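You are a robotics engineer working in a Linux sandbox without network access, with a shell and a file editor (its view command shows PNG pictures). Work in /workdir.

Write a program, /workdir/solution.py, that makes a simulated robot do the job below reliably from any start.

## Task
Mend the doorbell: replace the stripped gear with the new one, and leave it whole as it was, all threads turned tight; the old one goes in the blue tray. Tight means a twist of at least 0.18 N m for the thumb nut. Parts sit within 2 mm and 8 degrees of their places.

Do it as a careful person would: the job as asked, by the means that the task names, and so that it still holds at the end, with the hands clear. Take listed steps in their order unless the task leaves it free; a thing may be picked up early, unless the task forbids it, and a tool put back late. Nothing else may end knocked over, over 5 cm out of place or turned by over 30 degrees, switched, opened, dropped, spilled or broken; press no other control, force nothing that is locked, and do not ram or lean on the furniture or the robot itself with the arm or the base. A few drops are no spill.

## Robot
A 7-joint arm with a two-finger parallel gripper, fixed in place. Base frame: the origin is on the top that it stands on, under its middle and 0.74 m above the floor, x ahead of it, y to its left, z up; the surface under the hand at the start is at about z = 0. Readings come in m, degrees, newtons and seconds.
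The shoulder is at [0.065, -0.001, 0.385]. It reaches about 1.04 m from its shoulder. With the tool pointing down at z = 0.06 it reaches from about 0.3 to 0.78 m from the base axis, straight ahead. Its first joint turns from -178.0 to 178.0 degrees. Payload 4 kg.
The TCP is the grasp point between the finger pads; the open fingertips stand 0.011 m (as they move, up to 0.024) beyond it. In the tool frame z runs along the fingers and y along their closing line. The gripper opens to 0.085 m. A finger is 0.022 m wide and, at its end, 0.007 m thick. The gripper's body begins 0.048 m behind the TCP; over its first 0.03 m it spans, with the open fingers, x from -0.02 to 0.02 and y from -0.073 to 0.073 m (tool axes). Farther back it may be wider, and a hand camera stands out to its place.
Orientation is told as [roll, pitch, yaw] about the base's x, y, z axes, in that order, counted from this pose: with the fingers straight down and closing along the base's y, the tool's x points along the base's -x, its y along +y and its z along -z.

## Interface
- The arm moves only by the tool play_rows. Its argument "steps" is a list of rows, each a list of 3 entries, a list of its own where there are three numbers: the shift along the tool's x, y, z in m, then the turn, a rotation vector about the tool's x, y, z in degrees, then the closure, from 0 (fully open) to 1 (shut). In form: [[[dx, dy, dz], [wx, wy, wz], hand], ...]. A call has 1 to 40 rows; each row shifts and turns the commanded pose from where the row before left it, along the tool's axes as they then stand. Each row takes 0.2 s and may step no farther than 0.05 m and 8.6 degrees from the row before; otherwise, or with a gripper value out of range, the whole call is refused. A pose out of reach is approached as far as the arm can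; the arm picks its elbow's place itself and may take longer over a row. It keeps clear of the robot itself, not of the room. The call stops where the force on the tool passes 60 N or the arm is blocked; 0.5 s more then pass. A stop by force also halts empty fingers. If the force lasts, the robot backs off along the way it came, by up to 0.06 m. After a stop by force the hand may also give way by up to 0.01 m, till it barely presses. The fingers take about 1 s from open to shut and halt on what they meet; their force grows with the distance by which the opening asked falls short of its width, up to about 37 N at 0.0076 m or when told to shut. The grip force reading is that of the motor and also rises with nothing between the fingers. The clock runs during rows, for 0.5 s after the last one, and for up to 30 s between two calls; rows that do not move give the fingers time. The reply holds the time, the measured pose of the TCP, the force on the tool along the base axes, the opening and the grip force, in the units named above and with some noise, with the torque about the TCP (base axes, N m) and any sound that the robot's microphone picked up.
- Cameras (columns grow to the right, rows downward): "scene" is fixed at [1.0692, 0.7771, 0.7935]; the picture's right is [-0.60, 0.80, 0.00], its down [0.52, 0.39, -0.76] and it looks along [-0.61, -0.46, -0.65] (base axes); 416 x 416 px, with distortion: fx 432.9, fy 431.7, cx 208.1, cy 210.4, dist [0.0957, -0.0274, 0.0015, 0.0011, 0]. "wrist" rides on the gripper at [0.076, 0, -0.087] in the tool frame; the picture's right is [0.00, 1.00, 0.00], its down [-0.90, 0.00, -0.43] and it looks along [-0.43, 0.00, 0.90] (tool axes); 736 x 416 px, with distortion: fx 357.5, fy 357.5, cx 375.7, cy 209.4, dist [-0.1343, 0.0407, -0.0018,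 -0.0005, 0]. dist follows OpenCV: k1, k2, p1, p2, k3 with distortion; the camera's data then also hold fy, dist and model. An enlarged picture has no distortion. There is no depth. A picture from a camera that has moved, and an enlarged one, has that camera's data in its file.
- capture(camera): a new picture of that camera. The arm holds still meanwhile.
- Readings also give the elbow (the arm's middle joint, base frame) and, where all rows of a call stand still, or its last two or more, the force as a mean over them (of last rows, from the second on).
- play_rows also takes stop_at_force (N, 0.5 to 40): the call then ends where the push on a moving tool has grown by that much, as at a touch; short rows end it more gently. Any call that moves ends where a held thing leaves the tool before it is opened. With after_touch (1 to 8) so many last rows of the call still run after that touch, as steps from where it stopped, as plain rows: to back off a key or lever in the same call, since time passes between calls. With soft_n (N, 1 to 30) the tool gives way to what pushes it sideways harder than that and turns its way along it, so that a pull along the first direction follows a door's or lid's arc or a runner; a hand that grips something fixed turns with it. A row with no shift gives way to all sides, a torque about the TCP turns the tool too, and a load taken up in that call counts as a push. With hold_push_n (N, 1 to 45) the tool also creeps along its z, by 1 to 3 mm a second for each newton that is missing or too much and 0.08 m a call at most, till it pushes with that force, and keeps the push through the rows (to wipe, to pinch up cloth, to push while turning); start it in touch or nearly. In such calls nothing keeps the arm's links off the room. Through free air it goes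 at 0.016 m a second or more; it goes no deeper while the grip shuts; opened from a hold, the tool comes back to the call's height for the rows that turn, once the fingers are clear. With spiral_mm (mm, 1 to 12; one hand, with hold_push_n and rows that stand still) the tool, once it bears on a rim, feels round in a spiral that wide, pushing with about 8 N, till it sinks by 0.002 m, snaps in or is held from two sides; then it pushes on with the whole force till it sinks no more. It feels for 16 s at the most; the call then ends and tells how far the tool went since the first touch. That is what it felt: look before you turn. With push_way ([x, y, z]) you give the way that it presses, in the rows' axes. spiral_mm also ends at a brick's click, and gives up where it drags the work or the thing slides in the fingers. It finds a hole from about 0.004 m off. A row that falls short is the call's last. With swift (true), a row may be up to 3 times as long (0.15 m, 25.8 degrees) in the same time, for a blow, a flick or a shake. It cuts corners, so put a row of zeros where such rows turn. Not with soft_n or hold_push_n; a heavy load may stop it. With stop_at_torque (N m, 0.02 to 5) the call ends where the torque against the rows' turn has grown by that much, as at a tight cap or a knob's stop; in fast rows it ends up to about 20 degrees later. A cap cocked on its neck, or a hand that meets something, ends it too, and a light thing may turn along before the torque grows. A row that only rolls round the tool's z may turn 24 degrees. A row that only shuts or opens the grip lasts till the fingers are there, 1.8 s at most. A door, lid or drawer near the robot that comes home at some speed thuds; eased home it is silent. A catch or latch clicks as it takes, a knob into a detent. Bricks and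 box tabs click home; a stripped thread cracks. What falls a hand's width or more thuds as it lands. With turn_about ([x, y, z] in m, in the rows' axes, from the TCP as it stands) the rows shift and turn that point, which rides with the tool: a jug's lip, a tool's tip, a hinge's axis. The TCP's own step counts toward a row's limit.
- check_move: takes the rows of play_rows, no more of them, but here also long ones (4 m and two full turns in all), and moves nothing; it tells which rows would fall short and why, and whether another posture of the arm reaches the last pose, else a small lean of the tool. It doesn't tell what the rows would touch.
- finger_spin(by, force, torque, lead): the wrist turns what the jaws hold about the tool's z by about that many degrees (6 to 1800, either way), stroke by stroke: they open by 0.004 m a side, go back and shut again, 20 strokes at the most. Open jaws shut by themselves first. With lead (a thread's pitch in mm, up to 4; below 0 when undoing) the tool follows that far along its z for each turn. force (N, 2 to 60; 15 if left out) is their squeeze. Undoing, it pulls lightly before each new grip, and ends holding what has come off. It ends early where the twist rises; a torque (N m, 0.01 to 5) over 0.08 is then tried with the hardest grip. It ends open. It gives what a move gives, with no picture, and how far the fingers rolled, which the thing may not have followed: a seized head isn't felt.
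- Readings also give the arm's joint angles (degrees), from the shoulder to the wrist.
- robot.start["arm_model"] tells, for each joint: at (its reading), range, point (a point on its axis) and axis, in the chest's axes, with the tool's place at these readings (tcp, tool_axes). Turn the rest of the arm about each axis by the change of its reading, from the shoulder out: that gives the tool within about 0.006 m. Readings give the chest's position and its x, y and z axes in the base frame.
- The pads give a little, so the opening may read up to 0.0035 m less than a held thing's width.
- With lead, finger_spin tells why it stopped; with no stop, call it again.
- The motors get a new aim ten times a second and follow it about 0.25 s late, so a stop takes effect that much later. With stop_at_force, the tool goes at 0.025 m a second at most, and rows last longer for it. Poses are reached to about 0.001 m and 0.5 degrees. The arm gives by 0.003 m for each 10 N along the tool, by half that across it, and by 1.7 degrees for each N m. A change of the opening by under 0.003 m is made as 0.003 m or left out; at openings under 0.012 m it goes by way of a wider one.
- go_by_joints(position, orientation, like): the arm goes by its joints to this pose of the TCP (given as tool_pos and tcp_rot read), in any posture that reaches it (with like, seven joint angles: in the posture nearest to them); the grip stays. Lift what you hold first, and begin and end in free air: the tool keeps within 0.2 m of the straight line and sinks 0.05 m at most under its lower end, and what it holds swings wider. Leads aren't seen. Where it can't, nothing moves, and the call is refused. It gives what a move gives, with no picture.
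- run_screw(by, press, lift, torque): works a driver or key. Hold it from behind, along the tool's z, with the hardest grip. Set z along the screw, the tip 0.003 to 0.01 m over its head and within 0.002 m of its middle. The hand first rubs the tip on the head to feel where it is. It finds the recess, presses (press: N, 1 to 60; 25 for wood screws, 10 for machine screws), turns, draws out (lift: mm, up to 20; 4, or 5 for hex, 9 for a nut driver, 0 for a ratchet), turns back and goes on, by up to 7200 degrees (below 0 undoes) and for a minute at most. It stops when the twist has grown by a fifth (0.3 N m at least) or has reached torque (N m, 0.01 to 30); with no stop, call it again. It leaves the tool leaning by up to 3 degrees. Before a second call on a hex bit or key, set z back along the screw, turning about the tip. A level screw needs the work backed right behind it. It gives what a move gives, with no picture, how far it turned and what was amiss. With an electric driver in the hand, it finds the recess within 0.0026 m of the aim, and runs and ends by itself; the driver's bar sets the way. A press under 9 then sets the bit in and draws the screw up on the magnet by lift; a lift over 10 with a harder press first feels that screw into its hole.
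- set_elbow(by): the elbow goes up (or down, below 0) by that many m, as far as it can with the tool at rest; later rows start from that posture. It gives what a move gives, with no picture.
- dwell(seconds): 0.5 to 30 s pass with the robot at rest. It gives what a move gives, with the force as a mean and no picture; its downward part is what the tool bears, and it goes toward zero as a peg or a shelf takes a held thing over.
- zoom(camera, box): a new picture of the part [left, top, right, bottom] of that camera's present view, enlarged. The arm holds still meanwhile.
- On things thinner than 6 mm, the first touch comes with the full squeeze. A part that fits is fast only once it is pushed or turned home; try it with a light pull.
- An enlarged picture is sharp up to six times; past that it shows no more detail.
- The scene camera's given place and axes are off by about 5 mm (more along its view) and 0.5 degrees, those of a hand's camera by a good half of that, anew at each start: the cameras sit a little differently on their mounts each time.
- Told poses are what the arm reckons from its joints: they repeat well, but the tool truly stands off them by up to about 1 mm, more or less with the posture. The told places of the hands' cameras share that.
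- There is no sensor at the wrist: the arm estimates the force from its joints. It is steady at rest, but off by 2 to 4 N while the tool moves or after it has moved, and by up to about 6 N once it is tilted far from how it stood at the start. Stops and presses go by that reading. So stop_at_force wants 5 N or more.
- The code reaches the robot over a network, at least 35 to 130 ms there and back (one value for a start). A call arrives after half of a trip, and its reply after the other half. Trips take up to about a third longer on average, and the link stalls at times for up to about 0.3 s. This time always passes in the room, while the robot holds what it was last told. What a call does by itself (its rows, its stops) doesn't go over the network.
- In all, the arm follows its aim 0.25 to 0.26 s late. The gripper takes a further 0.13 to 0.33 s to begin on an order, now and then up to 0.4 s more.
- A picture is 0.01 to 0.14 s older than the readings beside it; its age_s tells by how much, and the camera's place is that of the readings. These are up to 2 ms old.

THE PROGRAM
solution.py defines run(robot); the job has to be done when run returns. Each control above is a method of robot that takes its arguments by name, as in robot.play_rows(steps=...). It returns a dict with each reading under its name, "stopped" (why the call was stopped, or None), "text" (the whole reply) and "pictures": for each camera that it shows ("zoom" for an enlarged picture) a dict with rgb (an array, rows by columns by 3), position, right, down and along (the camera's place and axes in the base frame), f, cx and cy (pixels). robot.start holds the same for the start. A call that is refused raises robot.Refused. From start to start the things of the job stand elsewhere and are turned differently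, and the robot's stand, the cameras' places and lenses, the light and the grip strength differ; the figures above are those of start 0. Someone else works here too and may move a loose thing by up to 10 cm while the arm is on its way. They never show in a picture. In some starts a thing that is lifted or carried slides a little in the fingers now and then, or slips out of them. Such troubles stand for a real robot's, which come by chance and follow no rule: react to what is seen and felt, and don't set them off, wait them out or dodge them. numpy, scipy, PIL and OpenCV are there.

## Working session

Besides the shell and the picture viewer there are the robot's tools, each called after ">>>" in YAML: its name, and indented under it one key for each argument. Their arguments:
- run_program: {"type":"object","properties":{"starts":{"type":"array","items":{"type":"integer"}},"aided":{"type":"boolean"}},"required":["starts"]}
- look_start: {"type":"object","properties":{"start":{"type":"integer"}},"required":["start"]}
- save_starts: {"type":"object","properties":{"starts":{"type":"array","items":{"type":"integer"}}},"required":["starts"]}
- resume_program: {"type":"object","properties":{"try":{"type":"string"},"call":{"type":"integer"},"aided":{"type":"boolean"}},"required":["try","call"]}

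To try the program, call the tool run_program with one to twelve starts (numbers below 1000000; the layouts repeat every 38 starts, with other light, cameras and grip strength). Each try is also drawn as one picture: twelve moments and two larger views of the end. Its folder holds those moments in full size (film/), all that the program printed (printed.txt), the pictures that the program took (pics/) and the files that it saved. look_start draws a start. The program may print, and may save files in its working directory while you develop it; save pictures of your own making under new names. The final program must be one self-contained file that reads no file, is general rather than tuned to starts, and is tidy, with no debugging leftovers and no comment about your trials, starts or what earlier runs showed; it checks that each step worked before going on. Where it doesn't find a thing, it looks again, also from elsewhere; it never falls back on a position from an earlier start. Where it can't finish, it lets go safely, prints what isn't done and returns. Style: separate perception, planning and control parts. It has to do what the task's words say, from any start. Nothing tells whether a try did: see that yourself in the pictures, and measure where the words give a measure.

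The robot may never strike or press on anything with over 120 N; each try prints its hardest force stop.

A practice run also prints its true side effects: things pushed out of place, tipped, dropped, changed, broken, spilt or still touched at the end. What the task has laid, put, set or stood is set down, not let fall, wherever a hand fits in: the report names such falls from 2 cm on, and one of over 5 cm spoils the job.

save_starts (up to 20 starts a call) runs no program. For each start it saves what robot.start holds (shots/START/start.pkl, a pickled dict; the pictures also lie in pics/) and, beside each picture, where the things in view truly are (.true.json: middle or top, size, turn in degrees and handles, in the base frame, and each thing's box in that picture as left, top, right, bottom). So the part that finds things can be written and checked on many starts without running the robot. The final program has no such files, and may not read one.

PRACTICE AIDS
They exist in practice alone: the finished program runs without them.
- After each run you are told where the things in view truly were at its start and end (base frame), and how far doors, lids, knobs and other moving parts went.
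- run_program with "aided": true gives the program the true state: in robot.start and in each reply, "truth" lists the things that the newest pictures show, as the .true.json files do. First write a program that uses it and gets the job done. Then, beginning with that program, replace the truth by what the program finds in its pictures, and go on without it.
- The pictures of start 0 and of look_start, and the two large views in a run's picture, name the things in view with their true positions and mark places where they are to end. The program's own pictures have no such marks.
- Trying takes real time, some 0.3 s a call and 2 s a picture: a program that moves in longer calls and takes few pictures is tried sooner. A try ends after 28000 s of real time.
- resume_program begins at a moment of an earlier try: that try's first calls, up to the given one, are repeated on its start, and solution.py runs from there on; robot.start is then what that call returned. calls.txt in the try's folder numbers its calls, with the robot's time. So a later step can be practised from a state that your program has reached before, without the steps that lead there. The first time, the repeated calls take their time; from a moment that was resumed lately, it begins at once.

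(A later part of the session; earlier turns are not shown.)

```bash
cd /workdir && cat dev/src/50_job.py
```

```text
# ---------------------------------------------------------------------------------------------
# The job
# ---------------------------------------------------------------------------------------------

STROKE = 250        # of the wrist, in turning the nut
GEAR_GRIPS = [grip for grip in NEW_GEAR.grips if abs(wrap(grip, 90)) < 12]     # clear of the post
NUDGES = ((0, 0, 0), (0, 0, 0), (0.001, 0, 2), (-0.001, 0, -2), (0, 0.001, -4), (0, -0.001, 4))


class Job:
    def __init__(self, robot):
        self.robot = robot
        self.arm = Arm(robot)
        self.camera = Camera(self.arm)
        self.room = None
        self.wood = None        # the hues of the table
        self.seats = {}         # for each part, its pose in the whole bell
        self.grips = {}         # and the grip at which it was taken from there
        self.hold = None        # the pose of the held part in the tool's frame

    # Getting about

    def load(self):
        """How far the hand and what it holds reach below the TCP, and how far to the side."""
        radius = self.arm.width / 2 + 0.02
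        if not self.arm.held:
            return TIP, radius
        return max(TIP, np.linalg.norm(self.hold.p)), max(radius, self.arm.held.radius)

    def travel(self, goal):
        self.arm.move(*plan_route(self.room, self.arm.aim, goal, self.arm.width, *self.load()))

    def over(self, tool):
        below, radius = self.load()
        passing = self.room.passing_height([tool.p], radius) + below
        return tool.lifted_to(max(tool.p[2] + 0.03, passing))

    def rise(self):
        self.arm.move(self.over(self.arm.aim))

    def look_round(self, place, z=HIGH, turns=(144, 72, 0, -72, -144)):
        place = nearest_in_reach(place, z)
        side = 1 if wrist_turn(self.arm.aim) > 0 else -1
        stances = [tool_pose(place, z, outward(place) + side * angle) for angle in turns]
        if z < HIGH and min(self.room.hand_gap(tool, FULL_OPENING) for tool in stances) < 0.025:
            return self.look_round(place, HIGH, turns)
        views = []
        for tool in stances:
            if z < HIGH:
                self.travel(tool)
            else:
                self.arm.move(self.arm.aim.lifted_to(max(HIGH, self.arm.aim.p[2])), tool)
            views.append(self.camera.wide())
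        return views

    def search(self, place):
        """Maps of the table: first round a place, then from over the bell and all about it."""
        yield Mosaic(self.look_round(place, 0.17), self.wood, place, 0.25)
        bell = self.room.bell
        for centre in [bell] + [bell + 0.2 * heading(outward(bell) + a) for a in (90, -90, 180)]:
            yield Mosaic(self.look_round(centre), self.wood, centre, 0.45)

    # Learning where things are

    def wide_views(self):
        yield View(self.robot.start["pictures"]["scene"])
        for angle in (0, 40, -40, 80, -80):
            yield from self.look_round(0.55 * heading(angle), turns=(60, -60))
            yield View(self.robot.capture(camera="scene")["pictures"]["scene"])

    def find_bell(self):
        """The bell's place, and views from over it."""
        for view in self.wide_views():
            for place in spot_bell(view):
                views = self.look_round(place)
                seen = [p for view in views for p in spot_bell(view) if apart(p, place) < 0.08]
                if len(seen) >= 3:
                    return np.median(seen, axis=0), views
        raise Failure("the doorbell wasn't found")

    def measure_nut(self, place):
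        """Looks at the nut from three sides, which gives the bell's axis and the camera's mount."""
        for z in (0.145, 0.155, 0.15):
            side = 1 if wrist_turn(self.arm.aim) > 0 else -1
            sightings = []
            for angle in (STROKE / 2, 0, -STROKE / 2):
                self.travel(tool_pose(place, z, outward(place) + side * angle))
                view = self.camera.close(at(place, NUT.seat_z + 0.015), 0.032)
                pose, score = fit(view, NUT.outline, Pose.flat(place, NUT.seat_z), 0.014, 15, 0.01)
                if score > SURE:
                    sightings.append((view, pose))
            if len(sightings) == 3:
                axis, mount, misfit = solve_mount(sightings, NUT.seat_z)
                if misfit < 0.0015:
                    self.camera.mount = mount
                    return Pose.flat(axis, NUT.seat_z, sightings[0][1].yaw)
        raise Failure("the thumb nut wasn't made out")

    def survey(self):
        bell, views = self.find_bell()
        self.wood = np.median([table_hues(view, bell) for view in views], axis=0)
        mosaic = Mosaic(views, self.wood, bell, 0.45)
        self.room = Room(bell, mosaic)
        tray, score = mosaic.tray()
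        self.room.tray = tray if score > 0.5 else self.find_tray(bell)
        for place in self.candidates(NEW_GEAR, mosaic)[:1]:
            self.room.lying[NEW_GEAR] = Pose.flat(place, 0)
        self.seats[NUT] = self.measure_nut(bell)
        self.room.bell = self.seats[NUT].p[:2]

    def find_tray(self, place):
        for mosaic in self.search(place):
            tray, score = mosaic.tray()
            if score > 0.5:
                return tray
        raise Failure("the blue tray wasn't found")

    def candidates(self, part, mosaic):
        cells = mosaic.grid.plane(0)
        on_table = share(mosaic.coloured("table"), part.radius + 0.008, part.radius + 0.03) > 0.3
        allowed = (self.room.leaflet_gap(cells) > 0) & (on_table | (self.room.tray_gap(cells) == 0))
        return mosaic.spot(part, allowed & (mosaic.grid.distance(self.room.bell) > 0.06))

    def guesses(self, part):
        """Where a part that is off the bell may lie: first where it was last seen."""
        last = self.room.lying.pop(part, None)
        if last:
            yield last
        for mosaic in self.search(last.p[:2] if last else self.room.bell):
            for place in self.candidates(part, mosaic):
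                yield Pose.flat(place, 0, last.yaw if last else 0)

    def sight(self, part, guess, shift, spin=None, rise=0.0):
        """A close look at a part: its pose, or None where it isn't near the guess."""
        radius = np.hypot(part.outline[:, 0], part.outline[:, 1]).max() + shift + 0.004
        view = self.camera.close(guess.place(np.array([0, 0, part.outline[:, 2].mean()])), radius)
        spin = part.symmetry / 2 if spin is None else min(spin, part.symmetry / 2)
        pose, score = fit(view, part.outline, guess, shift, spin, rise)
        return pose if score > SURE else None

    def find(self, part, wanted):
        """Brings the hand over a part that is off the bell; gives its pose and how to grasp it."""
        for guess in self.guesses(part):
            for _ in range(3):
                grasp = plan_grasp(self.room, part, guess, wanted)
                if grasp is None:
                    break
                self.travel(self.over(grasp.tool(part, guess)))
                self.arm.open(part.opening)
                pose = self.sight(part, guess, 0.012)
                if pose is None:
                    break
                self.room.lying[part] = pose
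                if apart(pose.p, guess.p) < 0.004 and abs(wrap(pose.yaw - guess.yaw)) < 5:
                    return pose, grasp
                guess = pose
        raise Failure(f"the {part.name} wasn't found within reach")

    def find_on_bell(self, part):
        """Brings the hand over the topmost part of the bell; gives its pose and how to grasp it."""
        bell, out = self.room.bell, outward(self.room.bell)
        self.arm.open(part.opening)
        for angle in (0, 60, -60):
            guess = self.seats.get(part)
            if guess is None or angle:
                self.travel(self.over(tool_pose(bell, part.seat_z + part.grip_z, out + angle)))
                guess = self.first_sight(part)
            if guess is None:
                continue
            grasp = self.grasp_on_bell(part, guess)
            self.travel(self.over(grasp.tool(part, guess)))
            pose = self.sight(part, guess, 0.004, 12)
            if pose:
                return pose, grasp
        raise Failure(f"the {part.name} wasn't made out on the bell")

    def first_sight(self, part):
        bell = self.room.bell
        if part is not OLD_GEAR:
            yaw = self.seats[STRIKER].yaw if part is PINION else outward(bell)
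            return self.sight(part, Pose.flat(bell, part.seat_z, yaw), 0.003)
        view = self.camera.close(at(bell, part.seat_z + part.height), GEAR_DISTANCE + 0.022)
        sides = [self.seats[PINION].yaw + angle for angle in (0, 90, 180, 270)]
        guesses = [Pose.flat(bell + GEAR_DISTANCE * heading(side), part.seat_z, side) for side in sides]
        pose, score = max((fit(view, part.outline, guess, 0.005, 10) for guess in guesses),
                          key=lambda entry: entry[1])
        return pose if score > SURE else None

    def grasp_on_bell(self, part, pose):
        """The fingers pass either side of the post at the gear; the wrist is turned the least."""
        grips = (0, 180) if part is OLD_GEAR else part.grips
        return min((Grasp(grip, 0, 0) for grip in grips),
                   key=lambda grasp: abs(wrist_turn(grasp.tool(part, pose))))

    # Handling

    def grip(self, part, pose, grasp):
        """Comes down on a part and shuts the fingers on it; tells whether it is then held."""
        tool = grasp.tool(part, pose)
        self.arm.settle(tool.lifted_to(self.arm.aim.p[2]))
        self.arm.lower(tool.p[2], 8)
        if self.arm.pose.p[2] < tool.p[2] + 0.003:
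            self.arm.shut()
            pose = self.sight(part, pose, 0.004, 14) if self.arm.holds(part) else None
            if pose:
                self.hold = self.arm.pose.inverse() @ pose
                self.arm.held = part
                self.room.lying.pop(part, None)
                return True
            self.arm.open(part.opening)
        self.rise()
        return False

    def check_hold(self):
        """Looks at the held part, which may have slid or swung between the fingers."""
        part, tool = self.arm.held, self.arm.pose
        guess = tool @ self.hold
        radius = np.hypot(part.outline[:, 0], part.outline[:, 1]).max() + 0.01
        view = self.camera.close(guess.place(np.array([0, 0, part.outline[:, 2].mean()])), radius)
        spin = min(14, part.symmetry / 2)
        pose, score = fit(view, part.outline, guess, 0.006, spin, 0.008, 12, [tool.R[:, 1]])
        if score < SURE:
            return
        swing = math.degrees(math.acos(min(1.0, pose.R[:, 2] @ guess.R[:, 2])))
        if swing < 2.5:
            upright = Pose(pose.p, turn("z", pose.yaw - guess.yaw) @ guess.R)
            slid = abs(pose.p[2] - guess.p[2]) > 0.001
            pose, _ = fit(view, part.outline, upright if slid else upright.lifted_to(guess.p[2]),
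                          0.002, min(spin, 2), 0.002 * slid)
        self.hold = tool.inverse() @ pose

    def carried(self):
        return self.arm.pose @ self.hold

    def set_down(self, spot):
        """Sets the held part down at a spot, and tells whether it met the ground there."""
        part = self.arm.held
        self.travel(self.over(spot @ self.hold.inverse()))
        self.check_hold()
        tool = spot @ self.hold.inverse()
        self.arm.move(tool.lifted_to(self.arm.aim.p[2]))
        touched = self.arm.lower(tool.p[2], 6, 0.006)
        pose = self.carried()
        landed = touched and pose.p[2] < spot.p[2] + 0.004
        if landed:
            self.arm.open(part.opening)
            self.room.lying[part] = Pose.flat(pose.p, spot.p[2], pose.yaw)
        self.rise()
        return landed

    def park(self):
        part, shun = self.arm.held, []
        for _ in range(4):
            spot = plan_spot(self.room, part, self.hold, self.carried().yaw, shun)
            if self.set_down(spot):
                return
            shun.append(spot.p)
        raise Failure(f"the {part.name} couldn't be set down")

    def at_hand(self, part):
        """Finds a part, and moves it if it can't be gripped there in a way that lets it be put on."""
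        wanted = {NEW_GEAR: GEAR_GRIPS, NUT: NUT.grips, OLD_GEAR: OLD_GEAR.grips}.get(part) or [self.grips[part]]
        for _ in range(5):
            pose, grasp = self.find(part, wanted)
            if grasp.grip in wanted and not grasp.tilt:
                return pose, grasp
            if self.grip(part, pose, grasp):
                self.rise()
                self.park()
        raise Failure(f"the {part.name} couldn't be brought within reach")

    def fetch(self, part):
        for _ in range(4):
            if self.grip(part, *self.at_hand(part)):
                self.rise()
                return
        raise Failure(f"the {part.name} couldn't be picked up")

    def take_off(self, part):
        for _ in range(4):
            pose, grasp = self.find_on_bell(part)
            self.seats[part] = pose
            if not self.grip(part, pose, grasp):
                continue
            self.seats[part] = Pose.flat(self.carried().p, part.seat_z, self.carried().yaw)
            self.grips[part] = grasp.grip
            free = self.arm.aim.p[2] + part.clear_z - part.seat_z + 0.004
            if not (self.arm.feel(free, 12) and self.arm.feel(free, 12)):
                return
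            self.arm.lower(grasp.tool(part, pose).p[2], 8)
            self.arm.open(part.opening)
            self.rise()
        raise Failure(f"the {part.name} didn't come off")

    def seat_for(self, part):
        """Where the held part goes, turned so that the hand stands as it did in taking it off."""
        if part is not NEW_GEAR:
            return self.seats[part]
        seat, grip = self.seats[OLD_GEAR], self.grips[OLD_GEAR]
        quarters = round((grip - self.hold.inverse().yaw) / 90)
        return Pose.flat(seat.p, part.seat_z, seat.yaw + 90 * quarters)

    def slide_on(self, seat, depth):
        """Lowers the held part to a seat, and tells whether it got to within depth of it."""
        part = self.arm.held
        self.travel(self.over(seat @ self.hold.inverse()))
        for x, y, yaw in NUDGES:
            self.check_hold()
            tool = Pose.flat(seat.p[:2] + (x, y), seat.p[2], seat.yaw + yaw) @ self.hold.inverse()
            above = tool.shifted(z=part.clear_z + 0.006 - seat.p[2])
            self.arm.move(above.lifted_to(self.arm.aim.p[2]))
            self.arm.settle(above)
            self.arm.lower(tool.p[2], 8, 0.004)
            if self.carried().p[2] < seat.p[2] + depth:
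                return True
            self.arm.move(self.arm.aim.lifted_to(above.p[2]))
        return False

    def is_seated(self, part, seat):
        pose = self.sight(part, seat, 0.004, 12, 0.008)
        return (pose is not None and np.linalg.norm(pose.p - seat.p) < 0.0022
                and abs(wrap(pose.yaw - seat.yaw)) < (180 if part is NUT else 7))

    def put_on(self, part):
        for _ in range(3):
            self.fetch(part)
            seat = self.seat_for(part)
            if self.slide_on(seat, 0.002):
                self.arm.open(part.opening)
                self.rise()
                if self.is_seated(part, seat):
                    return
                raise Failure(f"the {part.name} doesn't sit right")
            self.park()
        raise Failure(f"the {part.name} didn't go on")

    def scrap(self):
        """Lays the held old gear in the tray."""
        for _ in range(4):
            tray = self.room.tray
            tools = [tool_pose(tray.p, 0.15, tray.yaw + side) for side in (90, -90)]
            tool = min(tools, key=lambda tool: abs(wrist_turn(tool)))
            self.travel(tool)
            seen, score = Mosaic([self.camera.wide()], self.wood, tray.p, 0.25).tray()
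            self.room.tray = seen if score > 0.5 else self.find_tray(tray.p[:2])
            if score > 0.5 and apart(seen.p, tray.p) < 0.02:
                spot = Pose.flat(seen.p, TRAY_FLOOR, (tool @ self.hold).yaw)
                if self.set_down(spot):
                    return
        raise Failure("the stripped gear couldn't be laid in the tray")

    # The nut

    def nut_tool(self, turned, side):
        """The tool on the nut when that is turned so far from tight, at one end of a stroke."""
        z = NUT.seat_z + NUT.grip_z + PITCH * np.clip(turned, 0, THREAD_TURN) / 360
        return tool_pose(self.room.bell, z, outward(self.room.bell) + side * STROKE / 2)

    def grip_nut(self, tool):
        self.arm.move(tool)
        self.arm.shut()
        if not self.arm.holds(NUT):
            raise Failure("the thumb nut isn't between the fingers")

    def unscrew(self):
        tool = self.nut_tool(0, -1)
        self.travel(self.over(tool))
        self.arm.open(NUT.opening)
        self.arm.lower(tool.p[2], 8)
        for turned in range(STROKE, 2 * THREAD_TURN, STROKE):
            self.grip_nut(self.nut_tool(turned - STROKE, -1))
            self.arm.roll(-STROKE)
            tool = self.nut_tool(turned, 1)
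            if turned > THREAD_TURN:
                self.arm.move(tool)
                if not self.arm.feel(tool.p[2] + 0.008, 7):
                    self.arm.held = NUT
                    self.hold = Pose(np.array([0, 0, NUT.grip_z]), np.diag([1.0, -1.0, -1.0]))
                    self.room.bell_top = POST_TOP
                    return
                self.arm.move(tool)
            self.arm.open(NUT.opening)
            self.arm.roll(STROKE)
        raise Failure("the thumb nut didn't come off")

    def start_nut(self):
        """Sets the nut on the end of the thread and gives it its first stroke."""
        for _ in range(3):
            self.fetch(NUT)
            yaw = self.nut_tool(0, 1).yaw - self.hold.inverse().yaw
            start = Pose.flat(self.room.bell, NUT.seat_z + PITCH * THREAD_TURN / 360, yaw)
            if self.slide_on(start, 0.002):
                pressed = self.carried().p[2] - 0.001
                self.arm.move(*(Pose.flat(start.p, pressed - PITCH * a / 360, yaw - a) @ self.hold.inverse()
                                for a in np.linspace(0, STROKE, 33)))
                self.room.bell_top = start.p[2] + NUT.height
                return
            self.park()
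        raise Failure("the thumb nut didn't go on its thread")

    def tighten(self, turned):
        """Runs the nut down from so far out, till the fingers slip on it, and tries the twist."""
        while turned > -120:
            self.arm.open(NUT.opening)
            self.arm.roll(-STROKE)
            self.grip_nut(self.nut_tool(turned, 1))
            self.arm.roll(STROKE)
            turned -= STROKE
        self.arm.open(NUT.opening)
        self.arm.move(self.nut_tool(0, 0))
        tight = self.arm.twist_home(TIGHT, PITCH)
        self.arm.open(NUT.opening)
        self.rise()
        if not (tight and self.is_seated(NUT, self.seats[NUT])):
            raise Failure("the thumb nut isn't tight")

    def mend(self):
        self.survey()
        self.at_hand(NEW_GEAR)
        self.unscrew()
        self.park()
        for part in (GONG, STRIKER, PINION):
            self.take_off(part)
            self.park()
        self.take_off(OLD_GEAR)
        self.scrap()
        for part in (NEW_GEAR, PINION, STRIKER, GONG):
            self.put_on(part)
        self.start_nut()
        self.tighten(THREAD_TURN - STROKE)
        self.arm.move(self.arm.aim.lifted_to(0.22))


def run(robot):
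    Job(robot).mend()
    print("The doorbell is mended.")
```

```bash
cd /workdir && ls runs/015_start6 | head -80; grep -v "^[0-9]* \(zoom\|capture\)" runs/015_start6/log.txt | cut -c1-230 | head -150
```

```text
calls.txt
film
film.png
fit_012.jpg
fit_012.pkl
fit_014.jpg
fit_014.pkl
fit_016.jpg
fit_016.pkl
fit_019.jpg
fit_019.pkl
fit_021.jpg
fit_021.pkl
fit_071.jpg
fit_071.pkl
fit_078.jpg
fit_078.pkl
fit_080.jpg
fit_080.pkl
fit_084.jpg
fit_084.pkl
fit_087.jpg
fit_087.pkl
fit_093.jpg
fit_093.pkl
fit_095.jpg
fit_095.pkl
fit_101.jpg
fit_101.pkl
fit_104.jpg
fit_104.pkl
fit_111.jpg
fit_111.pkl
fit_113.jpg
fit_113.pkl
fit_117.jpg
fit_117.pkl
fit_120.jpg
fit_120.pkl
fit_127.jpg
fit_127.pkl
fit_129.jpg
fit_129.pkl
fit_133.jpg
fit_133.pkl
fit_138.jpg
fit_138.pkl
fit_144.jpg
fit_144.pkl
fit_150.jpg
fit_150.pkl
fit_153.jpg
fit_153.pkl
fit_159.jpg
fit_159.pkl
fit_162.jpg
fit_162.pkl
fit_166.jpg
fit_166.pkl
fit_169.jpg
fit_169.pkl
fit_175.jpg
fit_175.pkl
fit_178.jpg
fit_178.pkl
fit_183.jpg
fit_183.pkl
fit_186.jpg
fit_186.pkl
fit_193.jpg
fit_193.pkl
fit_195.jpg
fit_195.pkl
fit_200.jpg
fit_200.pkl
fit_203.jpg
fit_203.pkl
fit_211.jpg
fit_211.pkl
fit_214.jpg
        TRUE new gear (0.655, -0.329, 0.004) 97.0 0 0.0
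        TRUE brass gong (0.636, -0.198, 0.059) 135.0 0 0.036
        TRUE thumb nut (0.636, -0.198, 0.094) 135.0 0 0.082
        TRUE leaflet (0.436, -0.349, 0.133) 143.0 0 0.0
1 survey/find_bell/look_round/move steps=9 t 2.5 [0.6395, -0.2001, 0.3294] [-0.1, 0.3, 16.9] F [-1.9, 1.9, -0.6] Tz 0.03 w 0.0852 j3 -2 j7 -145  
        TRUE blue tray (0.46, -0.049, 0.013) 131.0 0 0.0
3 survey/find_bell/look_round/move steps=10 t 5.2 [0.6387, -0.2016, 0.3305] [0.0, 0.0, 88.9] F [-0.4, 1.0, -0.1] Tz -0.02 w 0.0852 j3 -16 j7 -78  
5 survey/find_bell/look_round/move steps=9 t 7.8 [0.6389, -0.201, 0.3298] [0.2, 0.0, 160.8] F [0.4, 1.0, 0.1] Tz -0.15 w 0.0852 j3 -33 j7 -13  
7 survey/find_bell/look_round/move steps=10 t 10.4 [0.6394, -0.2016, 0.3296] [0.2, 0.2, -127.0] F [-0.3, 1.6, 0.3] Tz -0.09 w 0.0852 j3 -47 j7 55  
9 survey/find_bell/look_round/move steps=10 t 13.1 [0.639, -0.2013, 0.3301] [0.4, 0.2, -55.0] F [0.1, 1.9, 0.4] Tz 0.01 w 0.0852 j3 -59 j7 122  
11 survey/measure_nut/travel/move steps=5 t 19.6 [0.6362, -0.2017, 0.1461] [0.0, -0.2, -74.3] F [-1.1, 1.2, -1.7] Tz -0.11 w 0.0852 j3 -51 j7 96  
    FIT thumb nut [ 0.6343 -0.1942  0.0809] yaw 15.1 lean 0.0 score 0.265 d [-1.7  6.8 -1.1] cpu 0.7 ERR [-1.7  3.8 -0.6] yaw 0.1 truetilt 0
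13 survey/measure_nut/travel/move steps=16 t 24.1 [0.6364, -0.2009, 0.1451] [0.1, -0.2, 160.5] F [-0.4, 1.4, 0.1] Tz -0.06 w 0.0852 j3 -26 j7 -16  
    FIT thumb nut [ 0.6402 -0.1992  0.0807] yaw -14.6 lean 0.0 score 0.232 d [ 4.2  1.8 -1.3] cpu 0.7 ERR [ 4.2 -1.2 -0.8] yaw 0.4 truetilt 0
15 survey/measure_nut/travel/move steps=16 t 28.7 [0.636, -0.201, 0.1455] [0.1, -0.1, 35.5] F [-0.7, 1.7, -0.2] Tz -0.01 w 0.0852 j3 4 j7 -123  
    FIT thumb nut [ 0.6327 -0.2015  0.0809] yaw 15.3 lean 0.0 score 0.259 d [-3.3 -0.5 -1.1] cpu 0.7 ERR [-3.3 -3.5 -0.6] yaw 0.3 truetilt 0
17 at_hand/find/travel/move steps=30 t 36.0 [0.654, -0.3291, 0.0808] [0.0, -0.1, -101.1] F [-1.7, 0.5, 1.2] Tz -0.01 w 0.0852 j3 -41 j7 91  
18 mend/at_hand/find/open steps=1 t 37.6 [0.6535, -0.33, 0.081] [0.0, -0.1, -101.1] F [-1.0, 0.8, 0.8] Tz 0.06 w 0.0492 j3 -41 j7 91  
    FIT new gear [ 0.655  -0.3302  0.    ] yaw 6.8 lean 0.0 score 0.268 d [ 1.  -0.2  0. ] cpu 0.5 ERR [-0.  -1.2  0. ] yaw -0.2 truetilt 0
20 at_hand/find/travel/move steps=2 t 39.1 [0.6552, -0.3314, 0.082] [0.0, -0.1, -94.5] F [0.4, 2.5, 0.8] Tz -0.03 w 0.0492 j3 -42 j7 98  
    FIT new gear [ 0.6549 -0.33    0.    ] yaw 6.8 lean 0.0 score 0.271 d [-0.   0.2  0. ] cpu 0.5 ERR [-0.1 -1.   0. ] yaw -0.2 truetilt 0
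22 mend/unscrew/travel/move steps=30 t 46.3 [0.6362, -0.1983, 0.1422] [0.1, 0.1, 36.0] F [-1.0, 0.1, -0.6] Tz 0.13 w 0.0492 j3 4 j7 -122  
23 mend/unscrew/open steps=1 t 47.4 [0.6363, -0.1983, 0.1423] [0.1, 0.0, 36.0] F [-1.0, 0.0, -0.6] Tz 0.13 w 0.0384 j3 4 j7 -122  
24 mend/unscrew/lower/feel steps=9 stop_at_forc=8 t 49.8 [0.6358, -0.1983, 0.1092] [0.1, 0.1, 36.0] F [0.5, 0.5, 0.9] Tz -0.1 w 0.0384 j3 4 j7 -122  
25 mend/unscrew/grip_nut/move steps=1 t 50.6 [0.6358, -0.1981, 0.1092] [0.1, 0.0, 36.1] F [0.5, 0.5, 0.9] Tz -0.09 w 0.0384 j3 4 j7 -122  
26 mend/unscrew/grip_nut/shut steps=1 t 51.8 [0.6361, -0.1984, 0.1093] [0.0, 0.0, 36.0] F [0.9, -0.3, 1.5] Tz -0.02 w 0.0256 j3 4 j7 -122  
27 mend/unscrew/roll steps=11 t 56.4 [0.6365, -0.1977, 0.11] [0.2, 0.0, -73.5] F [2.7, 3.2, 2.2] Tz 0.11 w 0.0256 j3 -62 j7 91  
        TRUE thumb nut (0.636, -0.198, 0.095) 26.0 0 0.083
28 mend/unscrew/open steps=1 t 57.6 [0.6352, -0.1981, 0.1088] [0.2, 0.0, -73.9] F [-0.8, 0.3, 0.4] Tz -0.04 w 0.0376 j3 -62 j7 90  
29 mend/unscrew/roll steps=11 t 61.7 [0.6364, -0.1981, 0.1092] [0.1, 0.0, 35.6] F [0.0, 0.6, 1.0] Tz 0.09 w 0.0376 j3 45 j7 -98  
30 mend/unscrew/grip_nut/move steps=1 t 62.5 [0.636, -0.198, 0.1091] [0.1, 0.0, 36.0] F [0.4, 0.3, 1.2] Tz 0.11 w 0.0376 j3 45 j7 -98  
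31 mend/unscrew/grip_nut/shut steps=1 t 63.9 [0.6362, -0.1983, 0.1092] [0.1, 0.0, 36.0] F [0.9, 0.3, 1.7] Tz 0.09 w 0.0256 j3 45 j7 -98  
32 mend/unscrew/roll steps=11 t 68.0 [0.6365, -0.1978, 0.1101] [0.1, -0.1, -73.4] F [3.1, 2.6, -0.2] Tz 0.2 w 0.0256 j3 -57 j7 93  
        TRUE thumb nut (0.636, -0.198, 0.096) -84.0 0 0.083
33 mend/unscrew/open steps=1 t 69.2 [0.6353, -0.1984, 0.1091] [0.1, 0.0, -73.9] F [0.5, 1.2, -0.2] Tz 0.17 w 0.0384 j3 -57 j7 92  
34 mend/unscrew/roll steps=11 t 73.5 [0.6363, -0.1982, 0.1092] [-0.2, -0.1, 35.9] F [-0.5, 2.4, 0.0] Tz 0.02 w 0.0384 j3 52 j7 -94  
35 mend/unscrew/grip_nut/move steps=1 t 74.3 [0.6364, -0.1986, 0.1106] [-0.2, -0.1, 36.0] F [-1.0, 1.8, -0.3] Tz -0.02 w 0.0384 j3 52 j7 -94  
36 mend/unscrew/grip_nut/shut steps=1 t 75.7 [0.6354, -0.1987, 0.1105] [-0.2, -0.1, 36.0] F [1.2, 1.2, 0.8] Tz 0.01 w 0.0256 j3 52 j7 -94  
37 mend/unscrew/roll steps=11 t 79.9 [0.6363, -0.1968, 0.1114] [0.1, 0.0, -73.8] F [-0.5, 3.8, 2.3] Tz -0.01 w 0.0256 j3 -44 j7 98  
        TRUE thumb nut (0.636, -0.198, 0.096) 165.0 0 0.084
38 mend/unscrew/open steps=1 t 81.1 [0.6362, -0.198, 0.1103] [0.1, 0.1, -73.8] F [-0.5, 0.8, 0.4] Tz 0.04 w 0.0384 j3 -44 j7 98  
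        TRUE thumb nut (0.636, -0.198, 0.096) 166.0 0 0.084
39 mend/unscrew/roll steps=11 t 85.2 [0.6365, -0.1983, 0.1109] [-0.1, 0.0, 35.7] F [-1.2, 1.1, -0.6] Tz 0.0 w 0.0384 j3 59 j7 -92  
40 mend/unscrew/grip_nut/move steps=1 t 86.0 [0.636, -0.1985, 0.1114] [-0.1, -0.1, 35.9] F [-1.4, 1.4, -0.9] Tz 0.02 w 0.0384 j3 59 j7 -91  
41 mend/unscrew/grip_nut/shut steps=1 t 87.4 [0.636, -0.1985, 0.1114] [-0.1, -0.1, 35.9] F [-1.3, 1.3, -0.8] Tz 0.03 w 0.0256 j3 59 j7 -91  
        TRUE thumb nut (0.636, -0.198, 0.096) 165.0 0 0.084
42 mend/unscrew/roll steps=11 t 91.5 [0.6366, -0.1975, 0.1123] [0.2, -0.3, -73.8] F [1.5, 2.3, 3.0] Tz -0.11 w 0.0256 j3 -59 j7 91  
        TRUE thumb nut (0.636, -0.198, 0.097) 54.0 0 0.085
43 mend/unscrew/open steps=1 t 92.8 [0.6353, -0.1982, 0.111] [-0.3, 0.0, -73.8] F [0.9, 1.5, -0.6] Tz -0.06 w 0.0376 j3 -59 j7 92  
44 mend/unscrew/roll steps=11 t 97.0 [0.636, -0.1981, 0.1112] [-0.1, 0.0, 35.9] F [-1.3, 1.3, 0.5] Tz 0.04 w 0.0376 j3 43 j7 -98  
45 mend/unscrew/grip_nut/move steps=1 t 97.8 [0.6359, -0.198, 0.1114] [0.0, -0.1, 36.1] F [-1.4, 0.5, 0.2] Tz 0.07 w 0.0376 j3 43 j7 -98  
46 mend/unscrew/grip_nut/shut steps=1 t 99.2 [0.636, -0.1982, 0.1115] [-0.1, -0.1, 36.2] F [-0.7, 0.1, 0.4] Tz 0.09 w 0.026 j3 43 j7 -98  
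47 mend/unscrew/roll steps=11 t 103.4 [0.6364, -0.1977, 0.1123] [0.2, -0.1, -73.5] F [2.5, 1.0, 1.2] Tz 0.01 w 0.0256 j3 -46 j7 97  
        TRUE thumb nut (0.636, -0.198, 0.098) -56.0 0 0.085
48 mend/unscrew/open steps=1 t 104.6 [0.6357, -0.1983, 0.1115] [0.0, 0.0, -73.9] F [-0.4, 1.4, 0.3] Tz 0.01 w 0.0384 j3 -46 j7 97  
49 mend/unscrew/roll steps=11 t 108.8 [0.6364, -0.1979, 0.1115] [0.0, -0.1, 35.8] F [0.5, 0.4, -0.4] Tz 0.05 w 0.0384 j3 52 j7 -94  
50 mend/unscrew/grip_nut/move steps=1 t 109.5 [0.6357, -0.198, 0.1123] [0.1, -0.1, 36.1] F [1.0, 0.8, -1.1] Tz 0.06 w 0.0384 j3 52 j7 -94  
51 mend/unscrew/grip_nut/shut steps=1 t 110.9 [0.636, -0.1984, 0.1126] [0.0, -0.1, 36.1] F [1.5, -0.7, -0.6] Tz 0.02 w 0.026 j3 52 j7 -94  
52 mend/unscrew/roll steps=11 t 115.1 [0.6365, -0.1974, 0.1131] [0.1, -0.1, -73.7] F [1.1, 2.7, 0.4] Tz 0.04 w 0.026 j3 -43 j7 99  
        TRUE thumb nut (0.636, -0.198, 0.098) -167.0 0 0.086
53 mend/unscrew/open steps=1 t 116.3 [0.6354, -0.1982, 0.1122] [-0.2, 0.0, -73.8] F [0.5, 0.7, 0.5] Tz 0.03 w 0.0379 j3 -43 j7 99  
54 mend/unscrew/roll steps=11 t 120.5 [0.6355, -0.1978, 0.1128] [0.0, 0.0, 35.7] F [-0.8, 0.5, 1.0] Tz 0.0 w 0.0379 j3 48 j7 -96  
55 mend/unscrew/grip_nut/move steps=1 t 121.3 [0.636, -0.198, 0.113] [0.0, 0.1, 35.9] F [0.4, 0.9, 0.4] Tz 0.1 w 0.0379 j3 48 j7 -96  
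56 mend/unscrew/grip_nut/shut steps=1 t 123.0 [0.6363, -0.1982, 0.113] [0.0, 0.1, 35.9] F [0.4, 0.7, 0.6] Tz 0.09 w 0.026 j3 48 j7 -96  
57 mend/unscrew/roll steps=11 t 127.2 [0.6365, -0.1975, 0.1138] [0.0, -0.2, -73.8] F [0.4, 3.1, 0.3] Tz 0.12 w 0.026 j3 -59 j7 92  
        TRUE thumb nut (0.636, -0.198, 0.099) 83.0 0 0.087
58 mend/unscrew/open steps=1 t 128.3 [0.6353, -0.1986, 0.1128] [-0.3, 0.0, -74.0] F [-0.9, 2.2, -0.2] Tz 0.04 w 0.0384 j3 -58 j7 92  
59 mend/unscrew/roll steps=11 t 132.5 [0.6359, -0.1979, 0.1131] [0.0, 0.2, 35.9] F [-1.7, 0.5, -0.2] Tz -0.02 w 0.0384 j3 44 j7 -99  
60 mend/unscrew/grip_nut/move steps=1 t 133.3 [0.6359, -0.1987, 0.114] [0.0, 0.1, 35.9] F [-0.8, 1.3, -0.3] Tz 0.02 w 0.0384 j3 44 j7 -98  
61 mend/unscrew/grip_nut/shut steps=1 t 134.5 [0.6357, -0.1986, 0.1142] [0.1, 0.1, 35.9] F [-1.9, 2.3, -0.2] Tz -0.04 w 0.026 j3 44 j7 -98  
62 mend/unscrew/roll steps=11 t 138.7 [0.6362, -0.197, 0.1151] [0.2, 0.1, -73.8] F [0.2, 2.9, 1.0] Tz 0.03 w 0.026 j3 -44 j7 98  
        TRUE thumb nut (0.636, -0.198, 0.1) -26.0 0 0.088
63 mend/unscrew/open steps=1 t 139.9 [0.6358, -0.1988, 0.1139] [0.2, 0.1, -73.8] F [-0.5, 3.0, -0.5] Tz -0.02 w 0.0379 j3 -44 j7 98  
64 mend/unscrew/roll steps=11 t 144.2 [0.6363, -0.1985, 0.1138] [0.1, 0.2, 36.0] F [-0.9, 1.2, -0.4] Tz -0.09 w 0.0379 j3 60 j7 -92  
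65 mend/unscrew/grip_nut/move steps=1 t 144.9 [0.6355, -0.1983, 0.1143] [0.1, 0.2, 36.0] F [-0.1, 1.4, 0.1] Tz 0.04 w 0.0379 j3 60 j7 -92  
66 mend/unscrew/grip_nut/shut steps=1 t 146.3 [0.6357, -0.1986, 0.1143] [0.1, 0.2, 36.0] F [0.6, 0.1, 0.2] Tz 0.01 w 0.0256 j3 60 j7 -92  
67 mend/unscrew/roll steps=11 t 150.4 [0.6361, -0.1974, 0.1149] [0.1, 0.1, -73.7] F [-0.4, 3.3, 0.5] Tz 0.01 w 0.0256 j3 -57 j7 93  
        TRUE thumb nut (0.636, -0.198, 0.1) -135.0 0 0.088
68 mend/unscrew/move steps=1 t 151.2 [0.6361, -0.1974, 0.115] [0.1, 0.1, -73.9] F [0.0, 3.6, -0.2] Tz 0.01 w 0.0256 j3 -57 j7 93  
69 mend/unscrew/feel steps=2 stop_at_forc=7 t 152.2 [0.6357, -0.1988, 0.1226] [-0.1, -0.1, -74.0] F [-0.3, 1.3, -2.4] Tz -0.13 w 0.0256 j3 -57 j7 93  
        TRUE thumb nut (0.636, -0.2, 0.108) -136.0 0 0.096
70 park/set_down/travel/move steps=8 t 155.1 [0.7203, -0.1053, 0.0849] [0.0, -0.1, -74.0] F [1.0, 2.2, 0.2] Tz -0.06 w 0.0256 j3 -55 j7 92  
        TRUE thumb nut (0.721, -0.106, 0.07) -136.0 0 0.058
    FIT thumb nut [ 0.7203 -0.1072  0.0578] yaw 105.2 lean 0.9 score 0.323 d [ 0.  -1.9 -0.3] cpu 1.2 ERR [-0.7 -1.1  0.2] yaw 1.2 truetilt 0
    FIT thumb nut [ 0.7202 -0.1068  0.0581] yaw 105.0 lean 0.1 score 0.313 d [-0.1  0.4  0. ] cpu 0.0 ERR [-0.8 -0.8  0.6] yaw 1.0 truetilt 0
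72 mend/park/set_down/move steps=1 t 157.1 [0.7193, -0.1041, 0.0846] [0.0, -0.1, -72.9] F [0.4, 1.7, -0.7] Tz -0.02 w 0.0256 j3 -55 j7 92  
        TRUE thumb nut (0.719, -0.105, 0.07) -134.0 0 0.058
73 park/set_down/lower/feel steps=16 stop_at_forc=6 t 161.1 [0.7196, -0.104, 0.0268] [0.0, -0.1, -73.0] F [-1.8, 1.0, 1.8] Tz 0.05 w 0.0256 j3 -53 j7 92 STOP stopped in row 16: the force on the tool changed by as much as was asked
        TRUE thumb nut (0.72, -0.105, 0.012) -134.0 0 0.0
74 mend/park/set_down/open steps=1 t 162.2 [0.7195, -0.104, 0.0267] [-0.1, 0.0, -73.0] F [-1.4, 1.1, 1.2] Tz 0.05 w 0.0384 j3 -53 j7 92  
75 park/set_down/rise/move steps=2 t 163.2 [0.7191, -0.1039, 0.0812] [0.0, 0.0, -73.0] F [0.3, 1.2, -0.3] Tz 0.05 w 0.0384 j3 -53 j7 93  
76 mend/take_off/find_on_bell/open steps=1 t 164.5 [0.7195, -0.1037, 0.0815] [0.0, -0.1, -73.0] F [0.9, 0.9, 0.3] Tz 0.1 w 0.0424 j3 -53 j7 93  
77 take_off/find_on_bell/travel/move steps=18 t 168.7 [0.6361, -0.1978, 0.1281] [-0.1, -0.1, 160.9] F [1.5, 0.2, -0.3] Tz -0.05 w 0.0424 j3 -34 j7 -21  
    FIT gong [ 0.6355 -0.1983  0.036 ] yaw -19.0 lean 0.0 score 0.238 d [-0.4  0.   0. ] cpu 0.2 ERR [-0.5 -0.3  0. ] yaw -0.0 truetilt 0
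79 take_off/find_on_bell/travel/move steps=1 t 169.8 [0.6351, -0.1988, 0.128] [0.0, -0.1, 161.1] F [1.3, 0.9, -0.1] Tz -0.06 w 0.0424 j3 -34 j7 -21  
    FIT gong [ 0.6355 -0.1984  0.036 ] yaw -19.0 lean 0.0 score 0.236 d [ 0.  -0.1  0. ] cpu 0.2 ERR [-0.5 -0.4  0. ] yaw -0.0 truetilt 0
81 take_off/grip/settle/move steps=1 t 170.8 [0.6352, -0.1987, 0.128] [0.0, -0.1, 161.1] F [1.3, 0.9, 0.0] Tz -0.05 w 0.0424 j3 -34 j7 -21  
82 take_off/grip/lower/feel steps=8 stop_at_forc=8 t 173.0 [0.6351, -0.1982, 0.0966] [-0.1, -0.2, 161.1] F [-1.1, -0.1, 0.4] Tz 0.0 w 0.0424 j3 -34 j7 -22  
83 mend/take_off/grip/shut steps=1 t 174.4 [0.6359, -0.1984, 0.0967] [0.3, -0.2, 161.1] F [-1.2, 0.8, 1.8] Tz -0.02 w 0.026 j3 -34 j7 -22  
        TRUE brass gong (0.636, -0.199, 0.059) 135.0 0 0.036
    FIT gong [ 0.6352 -0.1988  0.036 ] yaw -19.0 lean 0.0 score 0.215 d [-0.4 -0.4  0. ] cpu 0.2 ERR [-0.8  0.2  0. ] yaw -0.0 truetilt 0
85 mend/take_off/feel steps=15 stop_at_forc=12 t 178.2 [0.6361, -0.1984, 0.1577] [0.4, -0.1, 161.1] F [-0.2, -0.4, -3.2] Tz 0.05 w 0.026 j3 -35 j7 -20  
        TRUE brass gong (0.636, -0.199, 0.12) 135.0 0 0.096
86 park/set_down/travel/move steps=10 t 181.4 [0.6048, -0.0204, 0.1186] [0.3, -0.3, 161.0] F [0.1, 0.5, -1.8] Tz 0.04 w 0.026 j3 -33 j7 -43  
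        TRUE brass gong (0.605, -0.021, 0.081) 135.0 0 0.058
    FIT gong [ 0.6039 -0.0209  0.0583] yaw -19.1 lean 0.1 score 0.230 d [-0.  -0.1  0.4] cpu 0.3 ERR [-1.   0.1  0.3] yaw -0.1 truetilt 0
    FIT gong [ 0.6037 -0.0208  0.0579] yaw -19.1 lean 0.1 score 0.222 d [-0.2  0.1  0. ] cpu 0.0 ERR [-1.3  0.2 -0.1] yaw -0.1 truetilt 0
88 mend/park/set_down/move steps=1 t 182.6 [0.6047, -0.0205, 0.1187] [0.3, -0.3, 161.0] F [-0.3, 0.5, -2.6] Tz 0.03 w 0.026 j3 -33 j7 -43  
89 park/set_down/lower/feel steps=16 stop_at_forc=6 t 186.4 [0.6041, -0.0211, 0.0608] [0.3, -0.3, 161.0] F [-0.1, -0.7, -2.7] Tz 0.06 w 0.026 j3 -29 j7 -44 STOP stopped in row 16: the force on the tool changed by as much as was as
        TRUE brass gong (0.604, -0.022, 0.023) 135.0 0 0.0
90 mend/park/set_down/open steps=1 t 188.0 [0.6041, -0.0211, 0.0609] [0.3, -0.3, 161.0] F [0.1, -0.6, -0.9] Tz 0.07 w 0.042 j3 -29 j7 -44  
        TRUE brass gong (0.605, -0.022, 0.023) 135.0 0 0.0
91 park/set_down/rise/move steps=1 t 189.0 [0.604, -0.0204, 0.0914] [0.3, -0.3, 161.0] F [-0.2, 0.5, -0.2] Tz -0.01 w 0.042 j3 -30 j7 -43  
92 take_off/find_on_bell/travel/move steps=6 t 190.7 [0.6357, -0.1979, 0.1277] [0.1, 0.0, 161.1] F [-0.7, -0.9, 1.1] Tz 0.05 w 0.042 j3 -34 j7 -21  
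        TRUE steel pinion (0.636, -0.198, 0.039) 135.0 0 0.027
        TRUE red striker (0.636, -0.198, 0.045) -135.0 0 0.04
        TRUE stripped gear (0.657, -0.218, 0.031) 135.0 0 0.027
    FIT striker [ 0.6355 -0.1987  0.04  ] yaw 44.9 lean 0.0 score 0.159 d [-0.5 -0.4  0. ] cpu 0.3 ERR [-0.5 -0.7  0. ] yaw -0.1 truetilt 0
94 take_off/find_on_bell/travel/move steps=8 t 193.3 [0.6351, -0.1992, 0.1278] [0.4, 0.1, -135.2] F [-1.1, 0.6, 0.6] Tz -0.12 w 0.042 j3 -46 j7 36  
    FIT striker [ 0.6358 -0.1986  0.04  ] yaw 44.9 lean 0.0 score 0.189 d [0.4 0.  0. ] cpu 0.2 ERR [-0.2 -0.6  0. ] yaw -0.1 truetilt 0
96 take_off/grip/settle/move steps=1 t 194.3 [0.6352, -0.1997, 0.1282] [0.0, -0.2, -134.9] F [-0.9, 1.2, 0.3] Tz -0.07 w 0.042 j3 -46 j7 37  
97 take_off/grip/settle/move steps=1 t 195.1 [0.6353, -0.1982, 0.1277] [0.0, -0.2, -134.9] F [-1.1, -0.2, -0.4] Tz -0.03 w 0.042 j3 -46 j7 37  
98 take_off/grip/settle/move steps=1 t 195.9 [0.6364, -0.1986, 0.1277] [0.0, -0.2, -135.4] F [0.0, 1.7, 0.4] Tz 0.09 w 0.042 j3 -46 j7 36  
99 take_off/grip/lower/feel steps=16 stop_at_forc=8 t 199.7 [0.6364, -0.1988, 0.0652] [0.0, -0.1, -135.4] F [0.2, 2.8, 1.1] Tz -0.06 w 0.042 j3 -44 j7 35  
100 mend/take_off/grip/shut steps=1 t 201.2 [0.6364, -0.1988, 0.0652] [0.0, -0.1, -135.4] F [0.1, 2.9, 1.4] Tz -0.07 w 0.0281 j3 -44 j7 35  
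        TRUE red striker (0.637, -0.198, 0.045) -135.0 0 0.04
    FIT striker [ 0.6359 -0.199   0.04  ] yaw 44.7 lean 0.0 score 0.108 d [ 0.1 -0.4  0. ] cpu 0.2 ERR [-1.1 -1.   0. ] yaw -0.3 truetilt 0
102 mend/take_off/feel steps=14 stop_at_forc=12 t 204.9 [0.6364, -0.1991, 0.1215] [0.1, -0.1, -135.4] F [-0.2, 1.9, -2.9] Tz 0.1 w 0.0281 j3 -46 j7 36  
        TRUE red striker (0.637, -0.199, 0.101) -135.0 0 0.096
103 park/set_down/travel/move steps=9 t 208.1 [0.4739, -0.1882, 0.0829] [0.0, -0.1, -135.3] F [1.3, 1.3, 0.2] Tz 0.16 w 0.0281 j3 -42 j7 22  
        TRUE red striker (0.474, -0.188, 0.062) -135.0 0 0.057
    FIT striker [ 0.4739 -0.1883  0.0574] yaw 44.6 lean 0.0 score 0.211 d [ 0.5  0.1 -0.4] cpu 5.6 ERR [-0.1 -0.3  0.4] yaw -0.4 truetilt 0
    FIT striker [ 0.474  -0.1882  0.0577] yaw 44.6 lean 0.0 score 0.210 d [0.1 0.1 0. ] cpu 0.0 ERR [ 0.  -0.2  0.7] yaw -0.4 truetilt 0
105 mend/park/set_down/move steps=1 t 214.3 [0.4739, -0.1883, 0.0824] [0.0, -0.1, -135.4] F [1.1, 0.6, 0.4] Tz 0.17 w 0.0281 j3 -42 j7 22  
106 park/set_down/lower/feel steps=16 stop_at_forc=6 t 218.1 [0.4737, -0.1889, 0.0257] [0.0, -0.1, -135.4] F [-1.0, 1.7, 1.6] Tz 0.01 w 0.0281 j3 -36 j7 18 STOP stopped in row 16: the force on the tool changed by as much as was as
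        TRUE red striker (0.474, -0.189, 0.005) -135.0 0 0.0
107 mend/park/set_down/open steps=1 t 219.3 [0.4736, -0.1889, 0.0257] [0.0, -0.1, -135.4] F [-0.6, 1.5, 0.9] Tz 0.01 w 0.042 j3 -36 j7 18  
108 park/set_down/rise/move steps=2 t 220.3 [0.4742, -0.1893, 0.0822] [0.1, -0.1, -135.3] F [-0.5, 1.6, 1.0] Tz -0.04 w 0.042 j3 -41 j7 22  
109 mend/take_off/find_on_bell/open steps=1 t 221.5 [0.4743, -0.1893, 0.082] [0.1, -0.1, -135.4] F [-0.5, 1.7, 1.0] Tz -0.04 w 0.0329 j3 -41 j7 22  
110 take_off/find_on_bell/travel/move steps=10 t 224.1 [0.6362, -0.1986, 0.1273] [-0.4, -0.3, 160.8] F [-0.7, 2.4, 0.5] Tz 0.11 w 0.0329 j3 -33 j7 -20  
    FIT pinion [ 0.6355 -0.1982  0.027 ] yaw 44.9 lean 0.0 score 0.217 d [-0.4  0.1  0. ] cpu 0.3 ERR [-0.5 -0.2 -0.5] yaw -0.1 truetilt 0
112 take_off/find_on_bell/travel/move steps=5 t 226.0 [0.6355, -0.198, 0.1281] [-0.2, 0.3, 135.0] F [0.5, 1.1, -0.3] Tz 0.12 w 0.0329 j3 -26 j7 -43  
    FIT pinion [ 0.6358 -0.1984  0.027 ] yaw 44.9 lean 0.0 score 0.223 d [ 0.2 -0.2  0. ] cpu 0.2 ERR [-0.2 -0.4 -0.5] yaw -0.1 truetilt 0
114 take_off/grip/settle/move steps=1 t 227.1 [0.6361, -0.1984, 0.1277] [-0.2, 0.2, 135.1] F [-0.1, 0.9, -1.0] Tz 0.01 w 0.0329 j3 -26 j7 -42  
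115 take_off/grip/lower/feel steps=16 stop_at_forc=8 t 230.9 [0.6366, -0.1986, 0.0649] [-0.2, 0.2, 135.1] F [-1.3, 1.5, 1.6] Tz -0.03 w 0.0329 j3 -25 j7 -44  
116 mend/take_off/grip/shut steps=1 t 232.3 [0.6367, -0.1986, 0.0655] [-0.2, 0.3, 135.1] F [-1.2, 1.9, 1.6] Tz -0.09 w 0.018 j3 -25 j7 -44  
    FIT pinion [ 0.6353 -0.1981  0.027 ] yaw 44.9 lean 0.0 score 0.146 d [-0.5  0.3  0. ] cpu 0.3 ERR [-0.7 -0.1 -0.5] yaw -0.1 truetilt 0
118 mend/take_off/feel steps=18 stop_at_forc=12 t 236.8 [0.636, -0.1986, 0.1339] [-0.2, 0.3, 135.1] F [-1.4, 1.0, -0.6] Tz 0.03 w 0.018 j3 -26 j7 -42  
        TRUE steel pinion (0.636, -0.198, 0.107) 135.0 0 0.095
119 park/set_down/travel/move steps=13 t 240.8 [0.5147, 0.0562, 0.0961] [-0.2, 0.2, 135.1] F [-1.2, 1.4, 0.5] Tz 0.04 w 0.018 j3 -21 j7 -77  
```

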